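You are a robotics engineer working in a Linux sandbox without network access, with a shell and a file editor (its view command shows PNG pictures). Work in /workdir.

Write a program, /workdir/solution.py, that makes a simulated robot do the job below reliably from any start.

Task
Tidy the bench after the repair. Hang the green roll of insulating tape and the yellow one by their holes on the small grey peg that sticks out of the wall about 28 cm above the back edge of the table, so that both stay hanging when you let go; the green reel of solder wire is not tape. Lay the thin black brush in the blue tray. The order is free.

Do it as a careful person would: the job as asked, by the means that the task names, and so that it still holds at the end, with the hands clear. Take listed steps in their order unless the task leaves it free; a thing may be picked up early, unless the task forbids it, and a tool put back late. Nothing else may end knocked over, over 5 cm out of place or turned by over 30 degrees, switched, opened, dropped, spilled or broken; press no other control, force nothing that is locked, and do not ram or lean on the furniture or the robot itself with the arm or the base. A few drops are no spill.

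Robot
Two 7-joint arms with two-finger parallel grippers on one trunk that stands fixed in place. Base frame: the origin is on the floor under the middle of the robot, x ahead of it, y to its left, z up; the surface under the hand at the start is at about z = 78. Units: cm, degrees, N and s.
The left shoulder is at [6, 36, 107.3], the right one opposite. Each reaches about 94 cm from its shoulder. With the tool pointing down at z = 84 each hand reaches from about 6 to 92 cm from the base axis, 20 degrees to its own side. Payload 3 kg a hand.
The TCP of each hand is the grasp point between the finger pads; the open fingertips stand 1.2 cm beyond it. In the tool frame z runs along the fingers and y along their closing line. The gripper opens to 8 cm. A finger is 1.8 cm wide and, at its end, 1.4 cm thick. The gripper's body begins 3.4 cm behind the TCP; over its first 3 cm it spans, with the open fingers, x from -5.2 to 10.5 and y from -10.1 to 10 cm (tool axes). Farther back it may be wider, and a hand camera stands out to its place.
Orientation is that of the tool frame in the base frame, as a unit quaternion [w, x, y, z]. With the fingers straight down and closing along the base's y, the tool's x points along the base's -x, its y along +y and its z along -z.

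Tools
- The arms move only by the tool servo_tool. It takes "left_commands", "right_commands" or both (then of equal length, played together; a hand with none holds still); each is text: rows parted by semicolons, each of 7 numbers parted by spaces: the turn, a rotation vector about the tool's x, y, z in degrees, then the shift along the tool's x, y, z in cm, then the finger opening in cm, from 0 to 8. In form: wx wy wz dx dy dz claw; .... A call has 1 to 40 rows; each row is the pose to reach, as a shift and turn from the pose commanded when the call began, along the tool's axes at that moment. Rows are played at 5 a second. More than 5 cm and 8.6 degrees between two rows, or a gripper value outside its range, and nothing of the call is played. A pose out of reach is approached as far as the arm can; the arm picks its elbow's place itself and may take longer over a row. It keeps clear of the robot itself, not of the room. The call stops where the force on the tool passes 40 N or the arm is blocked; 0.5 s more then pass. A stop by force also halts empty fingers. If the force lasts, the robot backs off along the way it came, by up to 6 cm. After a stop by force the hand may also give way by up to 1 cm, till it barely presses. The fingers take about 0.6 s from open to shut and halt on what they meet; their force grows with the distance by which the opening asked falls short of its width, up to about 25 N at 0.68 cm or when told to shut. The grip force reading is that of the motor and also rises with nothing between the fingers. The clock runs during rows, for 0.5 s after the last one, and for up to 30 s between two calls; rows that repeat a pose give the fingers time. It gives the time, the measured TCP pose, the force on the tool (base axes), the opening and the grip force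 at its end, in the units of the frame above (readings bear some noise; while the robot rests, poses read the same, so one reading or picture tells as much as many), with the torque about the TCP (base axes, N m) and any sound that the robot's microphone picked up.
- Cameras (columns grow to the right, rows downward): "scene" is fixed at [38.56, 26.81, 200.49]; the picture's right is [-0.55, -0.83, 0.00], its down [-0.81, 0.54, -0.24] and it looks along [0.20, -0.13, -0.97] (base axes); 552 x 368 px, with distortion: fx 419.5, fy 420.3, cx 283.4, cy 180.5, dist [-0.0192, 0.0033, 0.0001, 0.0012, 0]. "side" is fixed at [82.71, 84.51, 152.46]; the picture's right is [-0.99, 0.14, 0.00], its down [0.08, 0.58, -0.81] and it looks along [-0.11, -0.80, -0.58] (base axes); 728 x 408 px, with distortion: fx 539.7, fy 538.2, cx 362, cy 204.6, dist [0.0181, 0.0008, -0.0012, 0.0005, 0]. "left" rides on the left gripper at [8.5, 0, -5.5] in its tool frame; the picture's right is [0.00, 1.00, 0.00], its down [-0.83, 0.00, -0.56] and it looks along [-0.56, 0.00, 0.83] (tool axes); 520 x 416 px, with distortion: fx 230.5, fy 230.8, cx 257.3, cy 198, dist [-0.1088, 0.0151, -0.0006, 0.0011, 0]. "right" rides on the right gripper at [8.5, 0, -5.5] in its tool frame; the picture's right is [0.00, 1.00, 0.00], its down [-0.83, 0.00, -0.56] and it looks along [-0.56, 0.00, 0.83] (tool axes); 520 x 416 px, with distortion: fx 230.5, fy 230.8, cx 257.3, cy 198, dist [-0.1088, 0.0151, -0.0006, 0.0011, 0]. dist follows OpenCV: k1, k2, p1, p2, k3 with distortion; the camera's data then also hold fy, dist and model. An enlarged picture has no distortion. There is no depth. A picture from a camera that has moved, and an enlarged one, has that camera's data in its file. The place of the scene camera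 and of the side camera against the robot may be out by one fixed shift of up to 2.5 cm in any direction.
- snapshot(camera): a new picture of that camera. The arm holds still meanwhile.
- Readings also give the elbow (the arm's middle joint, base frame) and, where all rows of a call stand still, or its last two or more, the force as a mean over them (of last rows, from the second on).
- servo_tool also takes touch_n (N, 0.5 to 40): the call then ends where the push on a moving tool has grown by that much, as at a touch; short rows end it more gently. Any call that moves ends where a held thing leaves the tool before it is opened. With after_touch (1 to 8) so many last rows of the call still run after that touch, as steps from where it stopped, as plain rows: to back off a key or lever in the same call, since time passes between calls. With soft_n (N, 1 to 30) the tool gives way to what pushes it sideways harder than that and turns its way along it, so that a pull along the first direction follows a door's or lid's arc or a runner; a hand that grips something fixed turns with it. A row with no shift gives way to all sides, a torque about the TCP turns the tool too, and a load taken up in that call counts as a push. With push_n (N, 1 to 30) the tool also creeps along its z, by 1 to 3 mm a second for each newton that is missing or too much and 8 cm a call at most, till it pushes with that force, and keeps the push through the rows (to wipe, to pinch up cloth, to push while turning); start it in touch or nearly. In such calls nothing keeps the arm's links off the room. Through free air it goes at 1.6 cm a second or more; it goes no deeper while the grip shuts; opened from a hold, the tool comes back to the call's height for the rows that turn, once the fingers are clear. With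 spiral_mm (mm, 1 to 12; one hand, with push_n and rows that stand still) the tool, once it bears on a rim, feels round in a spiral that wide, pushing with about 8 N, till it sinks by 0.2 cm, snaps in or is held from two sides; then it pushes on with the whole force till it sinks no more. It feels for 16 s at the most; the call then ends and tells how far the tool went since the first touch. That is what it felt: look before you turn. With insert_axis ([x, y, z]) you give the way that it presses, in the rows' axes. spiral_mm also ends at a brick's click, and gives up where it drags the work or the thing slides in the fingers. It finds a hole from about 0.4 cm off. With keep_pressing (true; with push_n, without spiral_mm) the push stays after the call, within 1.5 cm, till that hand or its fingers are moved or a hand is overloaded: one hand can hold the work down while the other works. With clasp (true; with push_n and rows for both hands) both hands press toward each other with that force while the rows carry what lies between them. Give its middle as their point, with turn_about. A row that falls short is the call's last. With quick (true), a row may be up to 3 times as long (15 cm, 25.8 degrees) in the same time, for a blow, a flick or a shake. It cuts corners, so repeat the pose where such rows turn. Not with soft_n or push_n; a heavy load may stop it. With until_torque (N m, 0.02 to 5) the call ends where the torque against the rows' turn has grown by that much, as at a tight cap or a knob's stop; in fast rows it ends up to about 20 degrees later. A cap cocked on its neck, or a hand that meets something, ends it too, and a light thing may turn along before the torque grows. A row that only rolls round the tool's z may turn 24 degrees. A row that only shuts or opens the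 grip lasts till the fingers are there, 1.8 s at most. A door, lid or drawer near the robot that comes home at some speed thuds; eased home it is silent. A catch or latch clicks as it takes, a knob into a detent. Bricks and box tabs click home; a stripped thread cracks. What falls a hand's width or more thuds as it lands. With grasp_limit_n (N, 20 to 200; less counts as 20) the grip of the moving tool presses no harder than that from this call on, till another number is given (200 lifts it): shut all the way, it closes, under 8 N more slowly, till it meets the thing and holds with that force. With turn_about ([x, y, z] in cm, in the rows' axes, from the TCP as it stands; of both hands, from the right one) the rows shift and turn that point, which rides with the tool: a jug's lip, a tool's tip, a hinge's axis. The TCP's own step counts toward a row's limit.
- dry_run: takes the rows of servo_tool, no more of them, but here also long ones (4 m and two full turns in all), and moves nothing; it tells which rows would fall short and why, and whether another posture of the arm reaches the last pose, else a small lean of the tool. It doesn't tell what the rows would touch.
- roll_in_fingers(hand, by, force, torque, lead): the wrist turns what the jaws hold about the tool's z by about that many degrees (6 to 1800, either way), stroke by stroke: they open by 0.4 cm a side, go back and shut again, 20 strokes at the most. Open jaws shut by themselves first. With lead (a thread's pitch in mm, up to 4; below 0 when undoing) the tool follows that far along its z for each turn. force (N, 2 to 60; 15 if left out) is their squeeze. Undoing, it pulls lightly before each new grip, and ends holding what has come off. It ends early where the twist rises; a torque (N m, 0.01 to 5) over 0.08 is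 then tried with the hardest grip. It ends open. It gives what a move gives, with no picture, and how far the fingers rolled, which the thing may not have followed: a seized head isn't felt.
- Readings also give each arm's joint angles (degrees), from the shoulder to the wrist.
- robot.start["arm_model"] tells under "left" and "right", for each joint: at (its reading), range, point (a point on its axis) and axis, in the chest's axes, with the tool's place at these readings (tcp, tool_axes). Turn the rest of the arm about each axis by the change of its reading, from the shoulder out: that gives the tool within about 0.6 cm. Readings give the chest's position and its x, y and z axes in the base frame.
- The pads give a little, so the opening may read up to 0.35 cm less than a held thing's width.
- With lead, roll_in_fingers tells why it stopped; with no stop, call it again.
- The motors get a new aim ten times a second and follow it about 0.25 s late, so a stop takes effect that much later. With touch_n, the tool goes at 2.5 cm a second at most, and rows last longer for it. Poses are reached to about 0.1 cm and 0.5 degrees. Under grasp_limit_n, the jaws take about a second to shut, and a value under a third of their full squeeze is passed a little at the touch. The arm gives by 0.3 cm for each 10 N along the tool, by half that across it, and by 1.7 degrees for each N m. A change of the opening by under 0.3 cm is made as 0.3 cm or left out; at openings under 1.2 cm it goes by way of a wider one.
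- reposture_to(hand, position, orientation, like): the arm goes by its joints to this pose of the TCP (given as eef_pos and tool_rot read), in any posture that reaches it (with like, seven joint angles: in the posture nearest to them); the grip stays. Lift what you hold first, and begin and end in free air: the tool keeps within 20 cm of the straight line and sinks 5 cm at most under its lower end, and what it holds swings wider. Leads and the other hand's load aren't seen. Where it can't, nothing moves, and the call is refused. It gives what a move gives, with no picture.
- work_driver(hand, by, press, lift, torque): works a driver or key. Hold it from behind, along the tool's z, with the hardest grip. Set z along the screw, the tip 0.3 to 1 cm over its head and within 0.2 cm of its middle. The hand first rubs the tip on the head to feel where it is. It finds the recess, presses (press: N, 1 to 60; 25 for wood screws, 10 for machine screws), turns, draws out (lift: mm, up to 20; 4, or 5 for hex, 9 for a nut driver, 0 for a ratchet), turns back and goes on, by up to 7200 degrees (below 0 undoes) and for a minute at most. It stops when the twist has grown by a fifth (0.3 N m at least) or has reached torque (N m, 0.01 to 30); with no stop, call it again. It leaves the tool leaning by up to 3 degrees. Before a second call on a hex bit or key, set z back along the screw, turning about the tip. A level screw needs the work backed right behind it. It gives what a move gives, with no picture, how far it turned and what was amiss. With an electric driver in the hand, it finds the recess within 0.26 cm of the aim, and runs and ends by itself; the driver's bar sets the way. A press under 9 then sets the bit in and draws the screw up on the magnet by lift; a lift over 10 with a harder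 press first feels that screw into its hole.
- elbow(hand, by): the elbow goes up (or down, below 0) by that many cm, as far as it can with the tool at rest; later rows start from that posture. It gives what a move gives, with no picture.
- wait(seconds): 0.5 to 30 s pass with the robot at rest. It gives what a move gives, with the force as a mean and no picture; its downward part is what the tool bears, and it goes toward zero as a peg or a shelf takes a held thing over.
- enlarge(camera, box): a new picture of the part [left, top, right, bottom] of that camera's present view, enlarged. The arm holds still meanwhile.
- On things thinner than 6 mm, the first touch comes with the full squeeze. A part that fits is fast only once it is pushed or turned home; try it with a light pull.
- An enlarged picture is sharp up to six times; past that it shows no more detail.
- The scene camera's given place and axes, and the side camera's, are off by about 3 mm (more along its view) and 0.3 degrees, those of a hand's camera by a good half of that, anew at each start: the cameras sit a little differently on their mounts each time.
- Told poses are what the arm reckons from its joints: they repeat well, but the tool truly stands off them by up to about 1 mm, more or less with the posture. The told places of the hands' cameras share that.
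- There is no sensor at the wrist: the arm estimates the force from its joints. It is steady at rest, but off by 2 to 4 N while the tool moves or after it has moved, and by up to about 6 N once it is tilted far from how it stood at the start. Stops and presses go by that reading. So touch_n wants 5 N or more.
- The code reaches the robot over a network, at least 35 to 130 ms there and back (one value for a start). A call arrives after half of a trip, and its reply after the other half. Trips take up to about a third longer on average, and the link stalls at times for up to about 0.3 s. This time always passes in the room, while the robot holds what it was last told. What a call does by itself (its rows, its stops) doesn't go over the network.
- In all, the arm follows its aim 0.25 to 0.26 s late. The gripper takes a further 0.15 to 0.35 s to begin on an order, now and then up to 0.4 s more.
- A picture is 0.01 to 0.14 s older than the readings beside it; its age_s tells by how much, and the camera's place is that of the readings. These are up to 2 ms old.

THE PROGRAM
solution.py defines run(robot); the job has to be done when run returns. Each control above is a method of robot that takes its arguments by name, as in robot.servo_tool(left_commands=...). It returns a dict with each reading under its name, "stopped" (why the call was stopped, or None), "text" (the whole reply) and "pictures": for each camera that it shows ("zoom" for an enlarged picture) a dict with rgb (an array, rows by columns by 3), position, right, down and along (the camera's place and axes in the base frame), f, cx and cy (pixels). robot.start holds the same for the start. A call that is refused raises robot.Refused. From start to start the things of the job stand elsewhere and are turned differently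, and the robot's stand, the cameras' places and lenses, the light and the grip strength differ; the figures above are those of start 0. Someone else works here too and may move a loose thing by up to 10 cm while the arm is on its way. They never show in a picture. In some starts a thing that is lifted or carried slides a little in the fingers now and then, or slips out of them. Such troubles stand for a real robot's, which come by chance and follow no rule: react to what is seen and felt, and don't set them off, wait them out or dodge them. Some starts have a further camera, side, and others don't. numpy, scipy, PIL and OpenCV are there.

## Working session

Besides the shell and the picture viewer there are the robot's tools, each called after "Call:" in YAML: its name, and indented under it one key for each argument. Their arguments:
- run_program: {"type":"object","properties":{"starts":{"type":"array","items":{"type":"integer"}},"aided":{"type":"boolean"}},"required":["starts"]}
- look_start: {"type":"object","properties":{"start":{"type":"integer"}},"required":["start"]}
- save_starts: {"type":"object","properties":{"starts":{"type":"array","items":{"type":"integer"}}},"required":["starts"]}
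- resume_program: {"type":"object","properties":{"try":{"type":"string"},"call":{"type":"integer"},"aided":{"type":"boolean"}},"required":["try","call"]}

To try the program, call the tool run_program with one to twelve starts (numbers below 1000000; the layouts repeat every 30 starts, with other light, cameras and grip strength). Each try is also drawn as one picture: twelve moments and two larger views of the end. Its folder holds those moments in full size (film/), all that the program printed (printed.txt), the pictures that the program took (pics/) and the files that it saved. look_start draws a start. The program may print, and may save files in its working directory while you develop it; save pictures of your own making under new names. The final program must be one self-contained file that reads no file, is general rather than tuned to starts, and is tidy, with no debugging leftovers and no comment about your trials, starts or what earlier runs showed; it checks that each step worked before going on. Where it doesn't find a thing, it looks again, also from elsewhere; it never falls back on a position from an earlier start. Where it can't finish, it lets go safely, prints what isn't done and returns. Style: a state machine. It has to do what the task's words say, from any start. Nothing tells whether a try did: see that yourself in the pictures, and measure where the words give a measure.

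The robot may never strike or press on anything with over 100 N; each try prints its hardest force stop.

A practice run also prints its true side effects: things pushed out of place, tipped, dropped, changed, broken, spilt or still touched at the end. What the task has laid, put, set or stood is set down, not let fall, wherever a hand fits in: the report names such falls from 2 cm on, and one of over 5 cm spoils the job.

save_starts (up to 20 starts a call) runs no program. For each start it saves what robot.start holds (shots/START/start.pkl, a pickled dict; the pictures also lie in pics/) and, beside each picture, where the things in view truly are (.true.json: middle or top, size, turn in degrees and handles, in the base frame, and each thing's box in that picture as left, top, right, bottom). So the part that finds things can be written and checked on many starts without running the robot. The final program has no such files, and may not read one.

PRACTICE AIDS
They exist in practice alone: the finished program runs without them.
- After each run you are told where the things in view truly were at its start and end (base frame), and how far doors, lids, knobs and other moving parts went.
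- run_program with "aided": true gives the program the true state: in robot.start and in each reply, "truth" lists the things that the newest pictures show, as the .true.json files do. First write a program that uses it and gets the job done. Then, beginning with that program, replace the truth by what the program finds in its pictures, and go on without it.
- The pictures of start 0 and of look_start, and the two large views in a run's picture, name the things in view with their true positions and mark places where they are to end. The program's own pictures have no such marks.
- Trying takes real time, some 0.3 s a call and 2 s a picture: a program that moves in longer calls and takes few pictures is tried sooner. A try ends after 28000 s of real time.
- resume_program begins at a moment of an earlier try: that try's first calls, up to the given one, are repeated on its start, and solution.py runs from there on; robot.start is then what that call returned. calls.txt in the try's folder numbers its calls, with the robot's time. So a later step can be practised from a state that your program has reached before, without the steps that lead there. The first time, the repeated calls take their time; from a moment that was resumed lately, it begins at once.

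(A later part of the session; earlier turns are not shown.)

```bash
cd /workdir; cat dev/parts/f_arm.py dev/parts/g_job.py
```

```text
# ---------------------------------------------------------------- an arm and its camera

class Setback(Exception):
    """A step did not work; the message says what was seen or felt."""
    COST = 1  # in tries


class NotFound(Setback):
    """A thing was looked for from every lookout, in vain."""
    COST = 7


class Arm:
    CAMERA = np.array([8.5, 0, -5.5])
    MAX_STRETCH = 71.5  # the elbow is straight at 72 cm, and may lock there

    def __init__(self, robot, side):
        self.robot, self.side = robot, side
        self.reading = robot.start
        self.shoulder = np.array([6.0, 36.0 if side == 'left' else -36.0, 107.3])
        self.parked = Pose(self.shoulder * [1, 1.15, 1] + [42, 0, 10], orient())
        self.posture = robot.start[side + '_joint angles']
        self.opening = 8.0
        self.gain = None
        self.trail = []  # the poses that lead back out to free air

    @property
    def pose(self):
        w, x, y, z = self.reading[self.side + '_tool_rot']
        axes = Rotation.from_quat([x, y, z, w]).as_matrix()
        return Pose(np.array(self.reading[self.side + '_eef_pos'], float), axes)

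    @property
    def width(self):
        return self.reading[self.side + '_width']

    def stretch(self, pose):
        """How far from the shoulder the wrist has to be for a pose."""
        hub = pose.backed(20.7).at - self.shoulder
        return np.hypot(hub @ pose.axes[:, 2], np.linalg.norm(np.cross(hub, pose.axes[:, 2])) - 8.8)

    def drawn_in(self, pose, spare=0.0):
        """The pose, moved toward the shoulder as far as it takes to keep the elbow bent."""
        excess = max(self.stretch(pose) + spare - self.MAX_STRETCH, 0)
        return Pose(pose.at - excess * unit(pose.at - self.shoulder), pose.axes)

    def _rows(self, poses):
        here = self.pose
        rows = [(*Rotation.from_matrix(here.axes.T @ pose.axes).as_rotvec(degrees=True),
                 *here.to_tool(pose.at), self.opening) for pose in poses]
        return {self.side + '_commands': ';'.join(' '.join(f'{value:.3f}' for value in row) for row in rows)}

    def _path(self, goals, step):
        poses = [self.pose]
        for goal in goals:
            last = poses[-1]
            swing = Rotation.from_matrix(last.axes.T @ goal.axes).as_rotvec(degrees=True)
            count = int(max(np.linalg.norm(swing) / 7, np.linalg.norm(goal.at - last.at) / step)) + 1
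            poses += [Pose(last.at + part * (goal.at - last.at),
                           last.axes @ Rotation.from_rotvec(part * swing, degrees=True).as_matrix())
                      for part in np.arange(1, count + 1) / count]
        return [self.drawn_in(pose) for pose in poses[1:]]

    def move(self, *goals, step=3.0, **forces):
        """Goes straight from pose to pose. With touch_n it may end at that force; other stops are setbacks."""
        poses = self._path(goals, step)
        for first in range(0, len(poses), 24):
            self.reading = self.robot.servo_tool(**self._rows(poses[first:first + 24]), **forces)
            stop = self.reading['stopped']
            if stop and 'touch_n' in forces and 'the force on the tool' in stop:
                return
            if stop:
                raise Setback(stop.split(';')[0])

    def go(self, *goals, **options):
        """Moves, and makes sure that the hand has arrived."""
        self.move(*goals, **options)
        if self.pose.off(goals[-1]) > 0.3:
            self.move(goals[-1], **options)
        if self.pose.off(goals[-1]) > 0.8:
            raise Setback(f'the {self.side} hand fell short of its aim')

    def advance(self, *goals):
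        """Goes in among things, and remembers the way out."""
        for goal in goals:
            self.trail.append(self.pose)
            self.go(goal)

    def feel(self, goal, touch=9, step=0.4):
        """Goes slowly toward a pose until something is touched; tells how far short of it the hand ended."""
        self.trail.append(self.pose)
        self.move(goal, step=step, touch_n=touch)
        return np.linalg.norm(self.pose.at - goal.at)

    def retreat(self, steps=None):
        """Goes back along the way that it came in."""
        for _ in range(len(self.trail) if steps is None else steps):
            self.move(self.trail[-1], step=2.0)
            self.trail.pop()

    def jaws(self, opening):
        self.opening = opening
        self.reading = self.robot.servo_tool(**self._rows([self.pose]))

    def reaches(self, *goals):
        """Whether the arm can follow these poses one after another."""
        if max(map(self.stretch, goals)) > self.MAX_STRETCH:
            return False
        try:
            return 'short' not in self.robot.dry_run(**self._rows(goals))['text']
        except self.robot.Refused:
            return False

    def park(self):
        self.opening = 8.0
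        self.move(self.parked)
        twisted = np.abs(np.subtract(self.reading[self.side + '_joint angles'], self.posture)[[2, 4]]).max() > 70
        if twisted or self.pose.off(self.parked) > 2:
            x, y, z, w = Rotation.from_matrix(self.parked.axes).as_quat().tolist()
            self.reading = self.robot.reposture_to(hand=self.side, position=self.parked.at.tolist(),
                                                   orientation=[w, x, y, z], like=self.posture)

    def strain(self, pose):
        """A cost for turning the wrist far or folding the arm tight; infinite past the arm's range."""
        out, facing = pose.at - self.shoulder, np.cross(pose.axes[:, 1], UP)
        wrist = (np.degrees(np.arctan2(facing[1], facing[0]) - np.arctan2(out[1], out[0])) + 180) % 360 - 180
        if not -100 < wrist < 110 or self.stretch(pose) > self.MAX_STRETCH:
            return np.inf
        return 0.003 * abs(wrist) + 0.15 * max(30 - np.linalg.norm(out[:2]), 0)

    def suits(self, place):
        """Whether the arm need neither fold tight nor stretch out to point straight down at a place."""
        return 34 < np.linalg.norm((place - self.shoulder)[:2]) < 78

    def look(self):
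        picture = self.robot.snapshot(camera=self.side)['pictures'][self.side]
        if self.gain is None:
            self.gain = white_gain(picture)
        return View(picture, self.side, self.gain, self.pose, self.width)

    def vantage(self, place, back=7.0, aside=0.0):
        """A pose high over the bench from which a place is in the free part of the picture."""
        eye = np.array([np.clip(place[0] - back, 20, 68), place[1] + aside, TABLE_Z + 32])
        axes = orient(0, np.clip(np.degrees(np.arctan2(place[0] - eye[0], 31)) - 23, -25, 25))
        return self.drawn_in(Pose(eye - axes @ self.CAMERA, axes), spare=3)

    def look_from(self, pose):
        self.opening = 8.0
        self.move(self.drawn_in(pose, spare=0.7))
        return self.look()

    def look_round(self, place, back=7.0):
        """Five views of a place from spots close together. The first is from the middle, where the hand ends."""
        middle = self.vantage(place, back)
        shifts = -4 * X, -5 * Y, 3.5 * X, 5 * Y, 0
        return [self.look_from(Pose(middle.at + shift, middle.axes)) for shift in shifts][::-1]

    def look_aslant(self, place, apart):
        """Views of a place from spots further apart, each given while the hand is still there."""
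        for back, aside in (7, apart), (7 + apart, 0), (7, -apart):
            yield self.look_from(self.vantage(place, back, aside))


# ---------------------------------------------------------------- the state machine

class State(Enum):
    NEXT_TASK = auto()
    FIND_PEG = auto()
    FIND_ROLL = auto()
    GRIP_ROLL = auto()
    CARRY_ROLL = auto()
    HANG_ROLL = auto()
    CHECK_ROLL = auto()
    FIND_TRAY = auto()
    FIND_BRUSH = auto()
    GRIP_BRUSH = auto()
    FREE_BRUSH = auto()
    CHANGE_HANDS = auto()
    PASS_BRUSH = auto()
    LAY_BRUSH = auto()
    CHECK_BRUSH = auto()
    RECOVER = auto()
    PUT_DOWN = auto()
    GIVE_UP = auto()
    FINISH = auto()
    DONE = auto()


@dataclass
class Task:
    """One thing to put away, and what is known about it so far."""
    name: str
    colour: str = None         # of a roll; None for the brush
    arm: Arm = None            # the arm that is at work on it
    thing: Thing = None        # where it was last seen or lost
    points: np.ndarray = None  # the surfaces round it
    grip: Plan = None
    held: Thing = None         # how it sits in the tool frame, while the hand has it
    failed: tuple = ()         # the last poses at which gripping it or setting it down went wrong
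    laid: bool = False
    done: bool = False
    tries: int = 0
    trouble: str = 'not tried'


class Job:
    """Each state is a method that returns the next state. A setback in any of them leads to RECOVER."""

    MAX_TRIES = 20
    MIDDLE = np.array([33.0, 0.0, TABLE_Z])  # a place that suits both arms
    WALL_LOOKOUTS = (38, 22, 6, 54, -10)
    ROLL_LOOKOUTS = ((72, 22), (72, 0), (72, 44), (48, 22), (90, 22), (48, 48), (48, -4), (28, 22))
    TRAY_LOOKOUTS = ((34, -30), (34, -4), (34, -56), (56, -30), (56, -4))
    BRUSH_LOOKOUTS = ((33, 0), (33, -26), (33, 20), (52, 0), (52, -26), (33, -50))
    PEG_VIEWPOINTS = ((20, 0, 12, 35, -45), (15, -1, 4, 58, -90), (21, -4, 0, 48, -60))  # see at_peg

    def __init__(self, robot):
        self.robot = robot
        self.left, self.right = Arm(robot, 'left'), Arm(robot, 'right')
        self.tasks = [Task('the green roll', 'green'), Task('the yellow roll', 'yellow'), Task('the brush')]
        self.task = None
        self.attempt = None   # the pose that the present state has chosen
        self.peg = self.tray = None
        self.tray_bare = self.tray_taken = self.tray_points = None
        self.middle_points = None
        self.clearing = None  # where a roll has lain flat, and the surfaces round that place

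    def run(self):
        state = State.NEXT_TASK
        while state is not State.DONE:
            self.attempt = None
            try:
                state = getattr(self, state.name.lower())()
            except (Setback, self.robot.Refused) as setback:
                state = self.after_setback(state, setback)
            except (ValueError, cv2.error):
                state = self.after_setback(state, Setback('the pictures gave too little to work with'))

    def after_setback(self, state, setback):
        if state is State.FINISH:
            return State.DONE
        task = self.task
        task.tries, task.trouble = task.tries + getattr(setback, 'COST', 1), str(setback)
        if self.attempt:
            task.failed = task.failed[-3:] + (self.attempt,)
        print(f'Setback with {task.name}: {setback}.')
        if state is State.GIVE_UP:
            return State.FINISH
        stuck = state in (State.RECOVER, State.PUT_DOWN) and task.tries > self.MAX_TRIES
        return State.GIVE_UP if stuck else State.RECOVER

    # ---- shared steps

    def next_task(self):
        task = next((task for task in self.tasks if not task.done and task.tries < self.MAX_TRIES), None)
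        if task is None:
            return State.FINISH
        self.task = task
        task.arm, idle = (self.left, self.right) if task.colour else (self.right, self.left)
        if idle.pose.off(idle.parked) > 2:
            idle.park()
        if task.colour:
            return State.FIND_ROLL if self.peg else State.FIND_PEG
        return State.FIND_TRAY

    def views_to_search(self, last_seen, lookouts):
        """Views with the place that each is of: where the thing was last, the lookouts, then the fixed cameras."""
        arm, places = self.task.arm, [at_height(lookout, TABLE_Z) for lookout in lookouts]
        for place in ([last_seen.centre] if last_seen else []) + places:
            yield arm.look_from(arm.vantage(place)), place
        for camera in ('scene', 'side'):
            if camera in self.robot.start.get('pictures', {}):
                arm.park()
                yield View(self.robot.snapshot(camera=camera)['pictures'][camera], camera), places[0]

    def choose(self, plans, points, way_in, most=18):
        """The plan that keeps the hand clearest, among those that the arm can follow and that cost at most `most`."""
        task, arm = self.task, self.task.arm
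        obstacles, shut = obstacles_in(points), 2 * ROLL_RADIUS if task.colour else 0.0
        rated = []
        for plan in plans:
            strain = arm.strain(plan.pose)
            if plan.cost + strain < np.inf:
                near = obstacles[np.linalg.norm((obstacles - plan.pose.at)[:, :2], axis=1) < 18]
                again = sum(max(4 - plan.pose.off(pose), 0) for pose in task.failed)
                cost = plan.cost + strain + again + crowding(plan.pose, (plan.opening, shut), near)
                rated.append(plan._replace(cost=cost))
        beyond_reach = []
        for plan in sorted(rated, key=lambda plan: plan.cost):
            if plan.cost > most or len(beyond_reach) > 25:
                break
            if all(plan.pose.off(pose) > 0.8 for pose in beyond_reach):
                if arm.reaches(*way_in(plan.pose), plan.pose):
                    self.attempt = plan.pose
                    return plan
                beyond_reach.append(plan.pose)
        raise Setback('there is no room within reach for the hand')

    @staticmethod
    def way_down(pose):
        """Where the hand turns, clear of what stands at the back of the bench, and where it starts its way in."""
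        hover = pose.backed(9)
        return Pose(np.array([min(hover.at[0], 76), hover.at[1], hover.at[2] + 6]), pose.axes), hover

    def see(self, guess, **options):
        """The task's thing in a new picture, fitted from a guess."""
        views = [self.task.arm.look()]
        finder = RollFinder(views, self.task.colour) if self.task.colour else BrushFollower(views)
        return finder.fit(guess, **options)

    def see_unmoved(self, leeway):
        """The thing as it lies now, which must be about where it was last seen."""
        last = self.task.thing
        seen = self.see(last, hold_z=2, hold_axis=1e4)
        shift = (seen.centre - last.centre) * [1, 1, 0]
        if not self.task.colour:  # the brush's ends may be out of sight, so a shift along it counts for less
            shift -= 0.75 * (shift @ last.axis) * last.axis
        if seen.score < 0.2 * last.score or np.linalg.norm(shift) > leeway:
            raise Setback('it is not seen to lie where it did')
        return seen._replace(centre=last.centre + shift)

    def take(self, widths):
        """Closes the fingers on the thing, after seeing from above and from close by that it is still there."""
        task, arm = self.task, self.task.arm
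        arm.opening = task.grip.opening
        turning, hover = self.way_down(task.grip.pose)
        arm.go(turning)
        arm.advance(hover)
        seen = self.see_unmoved(1.2)
        pose = Pose(task.grip.pose.at + seen.centre - task.thing.centre, hover.axes)
        task.thing = seen
< truncated lines 334-353 >
...       task, arm = self.task, self.task.arm
        task.thing = task.held.in_base(arm.pose)
        arm.jaws(opening)
        if arm.width < opening - 0.5:
            arm.jaws(opening)
        task.held = None

    def recover(self):
        """Gets the hand out into free air; what it still holds is then put down."""
        task, arm = self.task, self.task.arm
        if task.held:
            arm.jaws(0)
            if arm.width < (1.3 if task.colour else 0.35):
                self.let_go(2.0)
        arm.retreat()
        if task.held:
            return State.PUT_DOWN
        if arm.pose.at[2] < TABLE_Z + 16:
            arm.move(Pose(at_height(arm.pose.at, TABLE_Z + 16), arm.pose.axes))
        if task.colour and self.peg and (not task.thing or np.linalg.norm(task.thing.centre - self.peg.centre) < 10):
            return State.CHECK_ROLL
        if task.tries % 3 == 0:
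            arm.park()
        return State.NEXT_TASK

    def put_down(self):
        """Sets the held thing down on the table: the brush where it lay, a roll flat on a bare spot."""
        task, arm = self.task, self.task.arm
        plan = task.grip
        if task.colour:
            near, points = self.clearing
            plan = self.choose(roll_rests(task.held, points, near), points, self.way_down)
        height = max(arm.pose.at[2], plan.pose.at[2] + 10)
        arm.go(Pose(at_height(arm.pose.at, height), arm.pose.axes), self.way_down(plan.pose)[0])
        arm.advance(plan.pose.backed(6))
        if arm.feel(plan.pose) > 1.8:
            raise Setback('the hand met something as it put it down')
        self.let_go(plan.opening)
        arm.retreat()
        return State.NEXT_TASK

    def give_up(self):
        """Lowers what the hand still holds until it rests on something, and lets go there."""
        task, arm = self.task, self.task.arm
        if task.held:
            arm.feel(Pose(at_height(arm.pose.at, TABLE_Z + 1.5), arm.pose.axes), touch=8)
            self.let_go(task.grip.opening)
        arm.retreat()
        return State.NEXT_TASK

    def finish(self):
        for task in self.tasks:
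            if not task.done:
                print(f'Not done: {task.name} is not put away ({task.trouble}).')
        for arm in (self.left, self.right):
            arm.retreat()
            arm.park()
        return State.DONE

    # ---- the rolls

    @staticmethod
    def at_peg(peg, out, aside, up, pitch, roll):
        """A pose placed from the peg's flange and facing the wall."""
        yaw = np.degrees(np.arctan2(-peg.axis[1], -peg.axis[0]))
        return Pose(peg_point(peg, out, up) + aside * heading(yaw + 90), orient(yaw, pitch, roll))

    def way_to_peg(self, peg):
        """The hand turns on its side as it rises, so that its camera keeps to the right of the peg."""
        return self.at_peg(peg, 26.5, -4, -3, 25, -45), self.at_peg(peg, 18.5, -2, 3, 50, -90)

    def peg_views(self, peg):
        """Enlarged views of the peg, each from another side."""
        for viewpoint in self.PEG_VIEWPOINTS:
            view = self.left.look_from(self.at_peg(peg, *viewpoint))
            yield enlarged(self.robot, view, peg_point(peg, 4, 0), 7)

    def find_peg(self):
        arm, views = self.left, []
        for y in self.WALL_LOOKOUTS:
            views.append(arm.look_from(Pose(np.array([70.0, y, PEG_Z + 14]), orient(0, 26))))
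            guesses = [guess for guess in peg_guesses(views)[:3] if views[-1].sees(guess.centre[None])[0]]
            fits = (fit_peg([enlarged(self.robot, views[-1], peg_point(guess, 3, 0), 7)], guess) for guess in guesses)
            rough = next((Thing(fit.centre, -X) for fit in fits if fit.score > 0.6), None)
            if rough:
                peg = fit_peg(list(self.peg_views(rough)), rough)
                arm.move(self.way_to_peg(rough)[0])
                if peg.score > 0.6:
                    self.peg = peg
                    return State.FIND_ROLL
        raise NotFound('the peg is not in sight')

    def find_roll(self):
        task, arm = self.task, self.task.arm
        for view, place in self.views_to_search(task.thing, self.ROLL_LOOKOUTS):
            rough = RollFinder([view], task.colour).search(place, 45)
            if rough.score < 0.3:
                continue
            views = arm.look_round(rough.centre)
            roll = RollFinder(views, task.colour).search(rough.centre, 12)
            if roll.score < 0.7 or roll.axis[2] < 0.7:
                roll = RollFinder([views[0], *arm.look_aslant(rough.centre, 14)], task.colour).search(rough.centre, 12)
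            if roll.score < 0.55:
                continue
            task.thing, task.points = roll, apart_from_roll(survey(views, roll.centre), roll)
            lies_well = roll.axis[2] > 0.98 and roll.centre[2] < TABLE_Z + 1.4 and roll.centre[0] < 80
            if lies_well or not self.clearing:
                self.clearing = roll.centre, vacated(task.points, roll.centre)
            return State.GRIP_ROLL
        task.thing = None
        raise NotFound('it is not in sight on the bench')

    def grip_roll(self):
        task = self.task
        task.grip = self.choose(roll_grips(task.thing, task.points), task.points, self.way_down)
        self.take(widths=(5.4, 6.7))
        task.arm.retreat(1)
        self.check_roll_hold(1.3)
        task.arm.retreat()
        return State.CARRY_ROLL

    def check_roll_hold(self, depth):
        """The roll must sit square in the fingers, with its middle no further than `depth` beyond the TCP."""
        task = self.task
        if not self.note_hold() or task.arm.width < 5.4:
            raise Setback('it is not seen to be in the fingers as it was gripped')
        centre, axis = task.held.centre, task.held.axis
        if abs(axis[2]) < np.cos(np.radians(24)) or abs(centre[0]) > 1.2 or centre[2] > depth:
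            raise Setback('it sits askew or too far out in the fingers to be hung')

    def threading(self, out, up):
        """The pose that has the held roll's middle this far out from the peg's flange, and this far up."""
        pose = self.at_peg(self.peg, out, 0, up, 70, -90)
        centre = self.task.held.centre
        return Pose(pose.at - pose.axes @ [centre[0], 0, max(centre[2], 0.6)], pose.axes)

    def carry_roll(self):
        arm = self.task.arm
        first, second = self.way_to_peg(self.peg)
        arm.go(first)
        arm.advance(second, self.threading(PEG_TIP[0] + 3.0, PEG_TIP[1] + 1.0))
        self.check_roll_hold(2.3)
        return State.HANG_ROLL

    def hang_roll(self):
        """Passes the hole over the hook, and lets go once the roll is seen to be round the rod."""
        task, arm = self.task, self.task.arm
        arm.advance(self.threading(PEG_TIP[0] + 2.0, PEG_TIP[1] + 0.7))
        if arm.feel(self.threading(PEG_BEND[0], PEG_BEND[1] + 0.1), touch=8, step=0.7) < 0.5:
            arm.feel(self.threading(PEG_BEND[0] - 1.8, -0.25), touch=8, step=0.7)
        self.note_hold()
        if not is_near_rod(self.peg, task.held.in_base(arm.pose), 0.3, HOLE_RADIUS, PEG_BEND[0] - 0.7):
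            raise Setback('it did not go onto the peg')
        self.let_go(8.0)
        arm.retreat()
        return State.CHECK_ROLL

    def check_roll(self):
        """Looks at the peg: the roll must hang from it, and the tape of one hung earlier must show behind."""
        task = self.task
        earlier = [other for other in self.tasks if other.colour and other.done]
        for view in self.peg_views(self.peg):
            task.done = task.done or hangs_on(self.peg, view, task.colour)
            earlier = [other for other in earlier if not shows_on(self.peg, view, other.colour)]
            if task.done and not earlier:
                break
        task.arm.move(self.way_to_peg(self.peg)[0])
        for fallen in earlier + ([] if task.done else [task]):
            fallen.done, fallen.thing = False, Thing(at_height(peg_point(self.peg, 10, 0), TABLE_Z), UP)
            fallen.tries, fallen.trouble = fallen.tries + 1, 'it is not seen hanging on the peg'
        if not task.done:
            raise Setback(task.trouble)
        return State.NEXT_TASK

    # ---- the brush

    def find_tray(self):
        arm = self.task.arm
        for view, place in self.views_to_search(self.tray, self.TRAY_LOOKOUTS):
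            rough = search_tray(view, place, 22)
            if rough.score < 0.45:
                continue
            views = arm.look_round(rough.centre, back=3)
            tray = search_tray(views[0], rough.centre, 10)
            if tray.score > 0.55:
                self.tray, self.tray_points = tray, survey(views, tray.centre)
                self.tray_bare, self.tray_taken = tray_floor(views[0], tray)
                return State.FIND_BRUSH
        raise NotFound('the tray is not in sight')

    def likeliest_brush(self, view, place, within):
        """Judges the dark bars of a view by enlarged pictures of them."""
        fits = []
        for bar in BrushFinder([view]).bars(place, within):
            fits.append(BrushFinder([enlarged(self.robot, view, bar.centre, 11)]).fit_bar(bar))
            if fits[-1].score > 0.8:
                break
        return best_of(fits)

    def find_brush(self):
        task, arm = self.task, self.task.arm
        for view, place in self.views_to_search(task.thing, self.BRUSH_LOOKOUTS):
            rough = self.likeliest_brush(view, place, 30)
            if rough.score < 0.35:
                continue
            views = arm.look_round(rough.centre)
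            brush = BrushFinder(views).search(rough.centre, 10)
            if brush.score < 0.85:
                closer = [enlarged(self.robot, view, rough.centre, 12) for view in arm.look_aslant(rough.centre, 8)]
                brush = best_of([brush, BrushFinder(closer).search(rough.centre, 6)])
            expected = task.thing and np.linalg.norm(brush.centre - task.thing.centre) < 13
            if brush.score < (0.5 if expected else 0.72):
                continue
            task.thing = brush
            task.points, self.tray_points, self.tray_taken = (
                apart_from_brush(points, brush)
                for points in (survey(views, brush.centre), self.tray_points, self.tray_taken))
            task.points = np.vstack([task.points, tray_walls(self.tray)])
            task.done = task.laid and lies_in(self.tray, brush)
            return State.NEXT_TASK if task.done else State.GRIP_BRUSH
        task.thing = None
        raise NotFound('it is not in sight')

    def grip_brush(self):
        """Takes the brush. If the hand can't get at it, it is left in the tray or else brought out into the open."""
        task = self.task
        try:
            task.grip = self.choose(brush_grips(task.thing), task.points, self.way_down, most=6)
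        except Setback:
            if lies_in(self.tray, task.thing):
                return State.CHECK_BRUSH
            better_left = self.left.suits(task.thing.centre) and not task.arm.suits(task.thing.centre)
            return State.CHANGE_HANDS if better_left else State.FREE_BRUSH
        self.take(widths=(0.35, 1.5))
        return State.LAY_BRUSH if task.arm is self.right else State.PASS_BRUSH

    def free_brush(self):
        """Draws the brush away from what crowds it, under a light press of the shut fingers."""
        task, arm = self.task, self.task.arm
        way = open_way(task.thing, task.points, self.MIDDLE)
        if way is None:
            raise Setback('there is no room to grip it, and no bare table to draw it to')
        plan = self.choose(brush_touches(task.thing), task.points, self.way_down, most=6)
        arm.opening = plan.opening
        arm.advance(*self.way_down(plan.pose))
        if arm.feel(plan.pose.raised(1.3)) > 0.5:
            raise Setback('the hand met something on its way down')
        arm.move(plan.pose, step=0.1, touch_n=6)
        pressed = arm.pose.raised(-0.15)
        drawn = Pose(pressed.at + 4 * way, pressed.axes)
        arm.move(pressed, drawn, drawn.raised(2), step=0.4)
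        arm.retreat()
        task.tries += 1
        return State.NEXT_TASK

    def change_hands(self):
        """The right hand looks over the middle of the bench, and makes way for the left."""
        points = survey(self.right.look_round(self.MIDDLE), self.MIDDLE)
        self.middle_points = np.vstack([apart_from_brush(points, self.task.thing), tray_walls(self.tray)])
        self.right.park()
        self.task.arm = self.left
        return State.GRIP_BRUSH

    def carry_brush(self, rests, points):
        """Carries the brush low over the bench, to above the best of the poses that `rests` gives for its hold."""
        task, arm = self.task, self.task.arm
        start = arm.pose
        arm.trail.clear()
        arm.go(Pose(at_height(start.at, max(start.at[2] + 3, TABLE_Z + 6.5)), start.axes), step=1.5)
        self.note_hold(hold_z=3, hold_axis=30)
        plan = self.choose(rests(task.held), points, lambda pose: [pose.raised(5)])
        height = carrying_height(task.held, start.at, plan.pose.at, np.vstack([task.points, points]))
        arm.go(Pose(at_height(start.at, max(height, arm.pose.at[2])), start.axes),
               Pose(at_height(plan.pose.at, height), plan.pose.axes))
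        return plan

    def lower_brush(self, plan):
        """Lets go of the brush once it rests on what is beneath it."""
        task, arm = self.task, self.task.arm
        if arm.feel(plan.pose, touch=8, step=0.15) > 1.8:
            raise Setback('the hand met something as it laid it down')
        self.let_go(plan.opening)
        task.laid = True
        arm.retreat()

    def pass_brush(self):
        """The left hand lays the brush where the right one can take it."""
        arm, points = self.task.arm, self.middle_points
        self.lower_brush(self.carry_brush(lambda held: brush_stopovers(held, points, self.MIDDLE), points))
        arm.move(arm.pose.raised(10))
        self.task.tries += 1
        return State.NEXT_TASK

    def lay_brush(self):
        arm = self.task.arm
        plan = self.carry_brush(lambda held: brush_rests(held, self.tray, self.tray_taken), self.tray_points)
        if not floor_unchanged(arm.look(), arm.pose, self.tray_bare, self.tray_taken):
            raise Setback('the tray is no longer where it was seen')
        self.lower_brush(plan)
        return State.CHECK_BRUSH

    def check_brush(self):
        task, arm = self.task, self.task.arm
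        view = arm.look_from(arm.vantage(self.tray.centre, back=3))
        tray = search_tray(view, self.tray.centre, 10)
        finder = BrushFinder([enlarged(self.robot, view, task.thing.centre, 11)])
        brush = finder.fit(task.thing, hold_z=1e3, hold_axis=1e5)
        task.done = tray.score > 0.55 and brush.score > 0.6 and lies_in(tray, brush)
        if not task.done:
            raise Setback('it is not seen lying in the tray')
        return State.NEXT_TASK


def run(robot):
    Job(robot).run()
```

```bash
cd /workdir; cat dev/parts/a_base.py dev/parts/b_roll.py
```

```text
"""Hang both rolls of insulating tape on the wall peg and lay the brush in the blue tray.

The left hand hangs the rolls and the right hand lays the brush; the left one fetches a brush that the
right one can't get at. Things are found by fitting their shapes to camera pictures, and are looked at
again before every grip and every release.
Units are cm, degrees and N. Places are in the base frame unless said otherwise.
"""
import itertools
from dataclasses import dataclass
from enum import Enum, auto
from functools import cached_property
from typing import NamedTuple

import cv2
import numpy as np
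from scipy import ndimage
from scipy.spatial import cKDTree
from scipy.spatial.transform import Rotation

X, Y, UP = np.eye(3)
TABLE_Z = 78.0
PEG_Z = TABLE_Z + 28.0

ROLL_RADIUS, ROLL_HALF, CORE_RADIUS, HOLE_RADIUS = 3.1, 0.9, 2.07, 1.7
BRUSH_HALF, BRUSH_NECK, HANDLE_RADIUS, HEAD_RADIUS, BRUSH_HEIGHT = 7.75, 4.3, 0.48, 0.7, 0.8
TRAY_HALF, TRAY_RIM, TRAY_FLOOR = np.array([10.0, 13.0]), 3.5, 0.3
FLANGE_RADIUS, ROD_RADIUS = 1.4, 0.3
PEG_BEND, PEG_TIP = (6.55, 0.4), (7.77, 1.4)  # out from the flange, and up
PEG_SAG = 1.2  # how far the middle of a hanging roll is below that of the flange
SURVEY_STEP = 0.2  # the spacing of the points that describe surfaces


# ---------------------------------------------------------------- geometry

def unit(v):
    return v / np.maximum(np.linalg.norm(v, axis=-1, keepdims=True), 1e-9)


def angle(a, b):
    return np.degrees(np.arccos(np.clip(unit(a) @ unit(b), -1, 1)))


def turn(axis, degrees):
    return Rotation.from_rotvec(unit(axis) * degrees, degrees=True).as_matrix()


def heading(degrees):
    return turn(UP, degrees) @ X


def orient(yaw=0, pitch=0, roll=0):
    """Tool axes as columns: fingers down, rolled, pitched forward, then yawed."""
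    return turn(UP, yaw) @ turn(Y, -pitch) @ np.diag([-1.0, 1, -1]) @ turn(UP, roll)


def ring(axis, count):
    """Unit vectors all round an axis."""
    first = unit(np.cross(axis, np.eye(3)[np.argmin(np.abs(axis))]))
    t = np.linspace(0, 2 * np.pi, count, endpoint=False)[:, None]
    return np.cos(t) * first + np.sin(t) * np.cross(axis, first)


def square(half, step):
    """The offsets (x, y, 0) of a square grid; rows run along x and columns along y."""
    ticks = step * np.arange(-round(half / step), round(half / step) + 1)
    return np.stack(np.meshgrid(ticks, ticks, [0.0], indexing='ij'), -1)[:, :, 0]


def at_height(place, z):
    return np.array([place[0], place[1], z], float)


def rod_sides(a, b, radius, eye, count):
    """Points along both edges of a round rod from a to b, as the eye sees it."""
    line = np.linspace(a, b, count)
    aside = radius * unit(np.cross(b - a, eye - line))
    return np.vstack([line + aside, line - aside])


class Pose(NamedTuple):
    """A place of the TCP with the tool's axes as columns."""
    at: np.ndarray
    axes: np.ndarray

    def to_tool(self, points):
        return (points - self.at) @ self.axes

    def to_base(self, points):
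        return self.at + np.asarray(points) @ self.axes.T

    def backed(self, distance):
        return Pose(self.at - distance * self.axes[:, 2], self.axes)

    def raised(self, distance):
        return Pose(self.at + distance * UP, self.axes)

    def off(self, other):
        """How far apart two poses are, with ten degrees counted as a centimetre."""
        swing = np.degrees(np.arccos(np.clip((np.trace(self.axes.T @ other.axes) - 1) / 2, -1, 1)))
        return max(np.linalg.norm(self.at - other.at), swing / 10)


class Thing(NamedTuple):
    """A roll, the brush, the peg's flange or the tray, with how well the pictures bear it out."""
    centre: np.ndarray
    axis: np.ndarray
    score: float = 0.0

    def in_tool(self, pose):
        return Thing(pose.to_tool(self.centre), self.axis @ pose.axes, self.score)

    def in_base(self, pose):
        return Thing(pose.to_base(self.centre), pose.axes @ self.axis, self.score)


def best_of(things):
    return max(things, key=lambda thing: thing.score, default=Thing(np.zeros(3), UP))


def finger_boxes(opening):
    """The fingers as boxes (low corner, high corner) in the tool frame."""
    inner = opening / 2
    boxes = [((-0.95, inner, -1.0), (0.95, inner + 1.45, 1.2)),
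             ((-1.1, inner + 0.4, -3.4), (1.1, inner + 2.7, -1.0))]
    mirrored = [((lo[0], -hi[1], lo[2]), (hi[0], -lo[1], hi[2])) for lo, hi in boxes]
    return np.array(boxes + mirrored)


BODY_BOXES = np.array([((-2.4, -10.2, -5.0), (2.4, 10.2, -3.7)),     # palm
                       ((-3.3, -10.4, -11.0), (3.3, 10.4, -5.0)),
                       ((-5.3, -3.0, -11.0), (10.6, 3.0, -3.4)),     # camera and its bracket
                       ((-6.0, -6.0, -25.0), (6.0, 6.0, -11.0))])    # wrist


# ---------------------------------------------------------------- pictures

class View:
    """A picture with its camera model. `clear` marks the pixels that the camera's own hand leaves free."""

    def __init__(self, picture, camera, gain=1.0, hand=None, opening=8.0):
        self.source = camera, gain, hand, opening
        self.rgb = cv2.GaussianBlur(picture['rgb'].astype(np.float32), (0, 0), 0.6) * np.float32(gain)
        self.eye = np.array(picture['position'], float)
        self.axes = np.array([picture['right'], picture['down'], picture['along']], float)
        self.focal = np.array([picture['f'], picture.get('fy', picture['f'])], float)
        self.middle = np.array([picture['cx'], picture['cy']], float)
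        self.lens = np.array(picture.get('dist', np.zeros(5)), float)
        self.size = np.array(self.rgb.shape[1::-1])
        self.clear = np.ones(self.rgb.shape[:2], np.float32)
        if hand is not None:
            self._hide_hand(hand, opening)

    def _hide_hand(self, hand, opening):
        u, v = np.meshgrid(np.arange(0, self.size[0], 2.0), np.arange(0, self.size[1], 2.0))
        rays, eye = self.rays(np.stack([u, v], -1)) @ hand.axes, hand.to_tool(self.eye)
        hit = np.zeros(u.shape, bool)
        for box in [*finger_boxes(opening), BODY_BOXES[0]]:
            enter, leave = np.sort((box - eye)[:, None, None] / (rays + 1e-9), axis=0)
            hit |= (enter.max(-1) < leave.min(-1)) & (leave.min(-1) > 0)
        hit = ndimage.binary_dilation(hit, iterations=2)
        self.clear = cv2.resize(np.float32(~hit), tuple(self.size), interpolation=cv2.INTER_NEAREST)

    def project(self, points):
        """Pixels of points; far outside the picture for points that the camera can't see."""
        local = (points - self.eye) @ self.axes.T
        x, y = np.moveaxis(local[..., :2] / np.maximum(local[..., 2:], 1e-3), -1, 0)
        r2 = np.minimum(x * x + y * y, 4.0)
        k1, k2, p1, p2, k3 = self.lens
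        radial = 1 + r2 * (k1 + r2 * (k2 + r2 * k3))
        bent = np.stack([x * radial + 2 * p1 * x * y + p2 * (r2 + 2 * x * x),
                         y * radial + 2 * p2 * x * y + p1 * (r2 + 2 * y * y)], -1)
        return np.where((r2 < 4.0)[..., None], bent * self.focal + self.middle, -1e4)

    def rays(self, pixels):
        pixels = np.asarray(pixels, float)
        matrix = np.array([[self.focal[0], 0, self.middle[0]], [0, self.focal[1], self.middle[1]], [0, 0, 1]])
        flat = cv2.undistortPoints(pixels.reshape(-1, 1, 2), matrix, self.lens).reshape(pixels.shape)
        return unit(np.concatenate([flat, np.ones_like(flat[..., :1])], -1) @ self.axes)

    def on_level(self, pixel, z):
        ray = self.rays(pixel)
        return self.eye + ray * (z - self.eye[2]) / min(ray[2], -1e-3)

    def pixel_size(self, point):
        return max((point - self.eye) @ self.axes[2], 1.0) / self.focal[0]

    def sample(self, image, points):
        """Values of an image of this view at the points; zero outside it."""
        pixels = self.project(points).astype(np.float32)
        values = cv2.remap(image, pixels.reshape(-1, pixels.shape[-2], 2), None, cv2.INTER_LINEAR)
        return values.reshape(pixels.shape[:-1] + image.shape[2:])

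    def blueness(self):
        red, _, blue = np.moveaxis(self.rgb, -1, 0)
        return (blue - red) / (blue + red + 10)

    @cached_property
    def beyond_cloth(self):
        """Marks the pixels outside the outermost blue ones, such as the floor and the robot past the table's edge."""
        blue = np.uint8((self.blueness() > 0.15) & (self.rgb[..., 2] > 40) & (self.clear > 0))
        blue = cv2.morphologyEx(blue, cv2.MORPH_OPEN, np.ones((3, 3), np.uint8))
        if not blue.any():
            return np.zeros(blue.shape, bool)
        return cv2.fillConvexPoly(blue, cv2.convexHull(cv2.findNonZero(blue)), 1) == 0

    def sees(self, points):
        return self.sample(self.clear, points) > 0.99

    def share(self, mask, points):
        """The share of the visible points that fall on a mask."""
        seen = self.sees(points)
        return float(self.sample(np.float32(mask), points)[seen].mean()) if seen.any() else 0.0


def enlarged(robot, view, point, radius):
    """An enlarged picture of what lies round a point, from a camera that has not moved since the view."""
    half = max(radius / view.pixel_size(point), 35)
    middle = np.clip(view.project(point), 20, view.size - 20)
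    box = np.concatenate([np.maximum(middle - half, 0), np.minimum(middle + half, view.size)])
    reply = robot.enlarge(camera=view.source[0], box=[int(edge) for edge in box])
    return View(reply['pictures']['zoom'], *view.source)


def white_gain(picture):
    """Channel gains that turn the palm, at the foot of a hand camera's picture, neutral."""
    height, width = picture['rgb'].shape[:2]
    palm = np.median(picture['rgb'][height - 20:height - 4, width // 8:-width // 8].reshape(-1, 3), axis=0) + 1
    return np.clip(palm.mean() / palm, 0.85, 1.18)


def signed_distance(mask):
    """Pixels to the edge of a mask, below zero inside it."""
    outside, inside = (cv2.distanceTransform(np.uint8(m), cv2.DIST_L2, cv2.DIST_MASK_PRECISE) for m in (~mask, mask))
    return cv2.GaussianBlur(np.clip(np.where(mask, 0.5 - inside, outside - 0.5), -300, 300), (0, 0), 0.8)


def fit_outline(outline, start, fields, hold_z=0.0, hold_axis=0.0, reach=1.0):
    """Moves a thing until its outline lies on the edges in all views.

    `fields` pairs each view with its distance to the edges. `hold_z` and `hold_axis` keep the
    height and the tilt near their first values, and `reach` is how far off the start may be.
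    """
    centre, axis = start.centre.copy(), start.axis.copy()
    probes = np.vstack([np.zeros(3), 0.03 * np.eye(3)])[:, None]
    for tolerance in np.geomspace(reach, 0.12, 16):
        normal, pull = np.diag([0.3, 0.3, 0.3, 2, 2, 2]), np.zeros(6)
        for view, field in fields:
            points = outline(centre, axis, view.eye)
            points = points[view.sees(points)]
            if len(points) < 8:
                continue
            values = view.sample(field, points + probes) * view.pixel_size(centre)
            slope = np.clip((values[1:] - values[0]).T / 0.03, -1.5, 1.5)
            rows = np.hstack([slope, np.cross(points - centre, slope)])
            weighted = rows.T / (1 + (values[0] / tolerance) ** 2) ** 2
            normal, pull = normal + weighted @ rows, pull - weighted @ values[0]
        tilt = np.hstack([np.zeros(3), np.cross(axis, UP)])
        normal[2, 2] += hold_z
        pull[2] += hold_z * (start.centre[2] - centre[2])
        if abs(start.axis[2]) > 0.99:
            normal[3:5, 3:5] += hold_axis * np.eye(2)
            pull[3:] += hold_axis * np.cross(axis, start.axis)
        else:
            normal += hold_axis * np.outer(tilt, tilt)
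            pull += hold_axis * tilt * (start.axis[2] - axis[2])
        step = np.linalg.solve(normal, pull)
        centre, axis = centre + step[:3], Rotation.from_rotvec(step[3:]).apply(axis)
    return Thing(centre, axis)


def outline_match(points, view, field, slack=0.15):
    """The share of the visible outline points that lie on an edge."""
    points = points[view.sees(points)]
    if len(points) < 8:
        return 0.0
    return float(np.mean(np.abs(view.sample(field, points)) < 0.8 + slack / view.pixel_size(points.mean(0))))


class Finder:
    """Fits a kind of thing to its colour in some views. Subclasses give `masks`, `outline` and `rate`."""

    def __init__(self, views):
        self.views = views
        self.field_sets = [[(view, signed_distance(mask)) for view, mask in zip(views, masks)]
                           for masks in zip(*map(self.masks, views))]

    def fit(self, guess, **options):
        """The best fit from a guess; the first kind of mask is trusted most."""
        fits = []
        for rank, fields in enumerate(self.field_sets):
            thing = fit_outline(self.outline, guess, fields, **options)
            marks, weights = np.transpose([self.rate(thing, view, field) for view, field in fields])
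            score = marks @ weights / max(weights.sum(), 1e-6)
            fits.append(thing._replace(score=score * (0.94 if rank else 1.0)))
            if score > 0.9:
                break
        return best_of(fits)

    def along_sight(self, place, z):
        """Where a thing that the first view shows at `place` would be if it were at height z."""
        eye = self.views[0].eye
        return eye + (place - eye) * (z - eye[2]) / (place[2] - eye[2])


# ---------------------------------------------------------------- the rolls

def near_face(centre, axis, eye):
    """The middle of the roll's face that is turned to the eye."""
    return centre + ROLL_HALF * axis * np.sign((eye - centre) @ axis + 1e-9)


def roll_silhouette(centre, axis, eye):
    out = ring(axis, 60)
    wall_seen = out @ (eye - centre) > ROLL_RADIUS
    rims = []
    for side in (axis, -axis):
        face_seen = side @ (eye - centre) > ROLL_HALF
        rims.append(centre + ROLL_HALF * side + ROLL_RADIUS * out[wall_seen != face_seen])
    return np.vstack(rims)


def roll_core(centre, axis, eye):
    return near_face(centre, axis, eye) + CORE_RADIUS * ring(axis, 40)


class RollFinder(Finder):
    """Finds the roll of one colour: a ring of tape of the right size round a card core."""

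    def __init__(self, views, colour):
        self.colour = colour
        super().__init__(views)

    def masks(self, view):
        """A strict mask of the tape's colour, and looser ones for where its gloss pales it."""
        red, green, blue = np.moveaxis(view.rgb, -1, 0)
        if self.colour == 'green':
            depth = (green - np.maximum(red, blue)) / (green + 6)
            return depth > 0.14, depth > 0.06
        depth = (np.minimum(red, green) - blue) / (np.minimum(red, green) + 6) * (green < 1.15 * red)
        strict, hue = (depth > 0.46) & (green > 0.7 * red), green > 0.75 * red
        glare = green > (np.median(green[strict]) if strict.any() else 255)
        return strict, hue & (depth > 0.34), hue & (depth > np.where(glare, 0.18, 0.34))

    @staticmethod
    def outline(centre, axis, eye):
        if abs(unit(eye - centre) @ axis) < 0.2:
            return roll_silhouette(centre, axis, eye)
        return np.vstack([roll_silhouette(centre, axis, eye), roll_core(centre, axis, eye)])

    @staticmethod
    def rate(roll, view, field):
        """How well a view shows the roll's rim, tape and core (0 to 1), and how much that view counts."""
        shape = roll.centre, roll.axis, view.eye
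        facing = abs(unit(view.eye - roll.centre) @ roll.axis)
        face, out = near_face(*shape), ring(roll.axis, 40)
        seen = view.sees(face + ROLL_RADIUS * out).mean()
        if facing < 0.2 or seen < 0.4:
            return 0.0, 0.0
        tape = view.share(field < 0, face + (ROLL_RADIUS + CORE_RADIUS) / 2 * out)
        hollow = view.share(field > 0, face + 0.8 * HOLE_RADIUS * out)
        card = view.share(view.blueness() < -0.04, face + (CORE_RADIUS + HOLE_RADIUS) / 2 * out)
        rim = outline_match(roll_silhouette(*shape), view, field)
        core = outline_match(roll_core(*shape), view, field)
        return np.sqrt(rim * core * tape * hollow) * (0.6 + 0.4 * card), facing * seen

    def patches(self, near, within):
        """Where the patches of the colour, and the holes in them, would lie at the height of `near`."""
        places = []
        for view, field in self.field_sets[0][:2]:
            _, labels, stats, middles = cv2.connectedComponentsWithStats(np.uint8((field < 0) & (view.clear > 0)))
            for label in np.flatnonzero(stats[1:, cv2.CC_STAT_AREA] >= 30) + 1:
                holes, count = ndimage.label(ndimage.binary_fill_holes(labels == label) & (field > 0))
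                hole_middles = [np.argwhere(holes == hole).mean(0)[::-1] for hole in range(1, min(count, 4) + 1)]
                for pixel in [middles[label], *hole_middles]:
                    place = view.on_level(pixel, near[2])
                    large = stats[label, cv2.CC_STAT_AREA] * view.pixel_size(place) ** 2 > 4
                    new = all(np.linalg.norm(place - other) > 1.2 for other in places)
                    if large and new and np.linalg.norm(place - near) < within:
                        places.append(place)
        return places

    def search(self, near, within):
        """The best roll round a place on the bench: lying flat on the table, or else in any pose."""
        places = self.patches(at_height(near, TABLE_Z + 1.5), within)
        best = best_of(self.fit(Thing(at_height(place, TABLE_Z + ROLL_HALF), UP), hold_z=1e3, hold_axis=1e4)
                       for place in places)
        if best.score > 0.85:
            return best
        poses = [(2.5, UP), (6.5, UP)]
        poses += [(2.0, turn(heading(yaw), 30) @ UP) for yaw in range(0, 360, 120)]
        poses += [(ROLL_RADIUS, turn(heading(yaw), 75) @ UP) for yaw in range(0, 360, 60)]
        for place, (height, axis) in itertools.product(places, poses):
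            roll = self.fit(Thing(self.along_sight(place, TABLE_Z + height), axis), reach=1.5)
            if roll.score > best.score + 0.03 and roll.centre[2] > TABLE_Z:
                best = roll
        return best._replace(axis=best.axis * np.sign(best.axis[2] + 1e-9))
```

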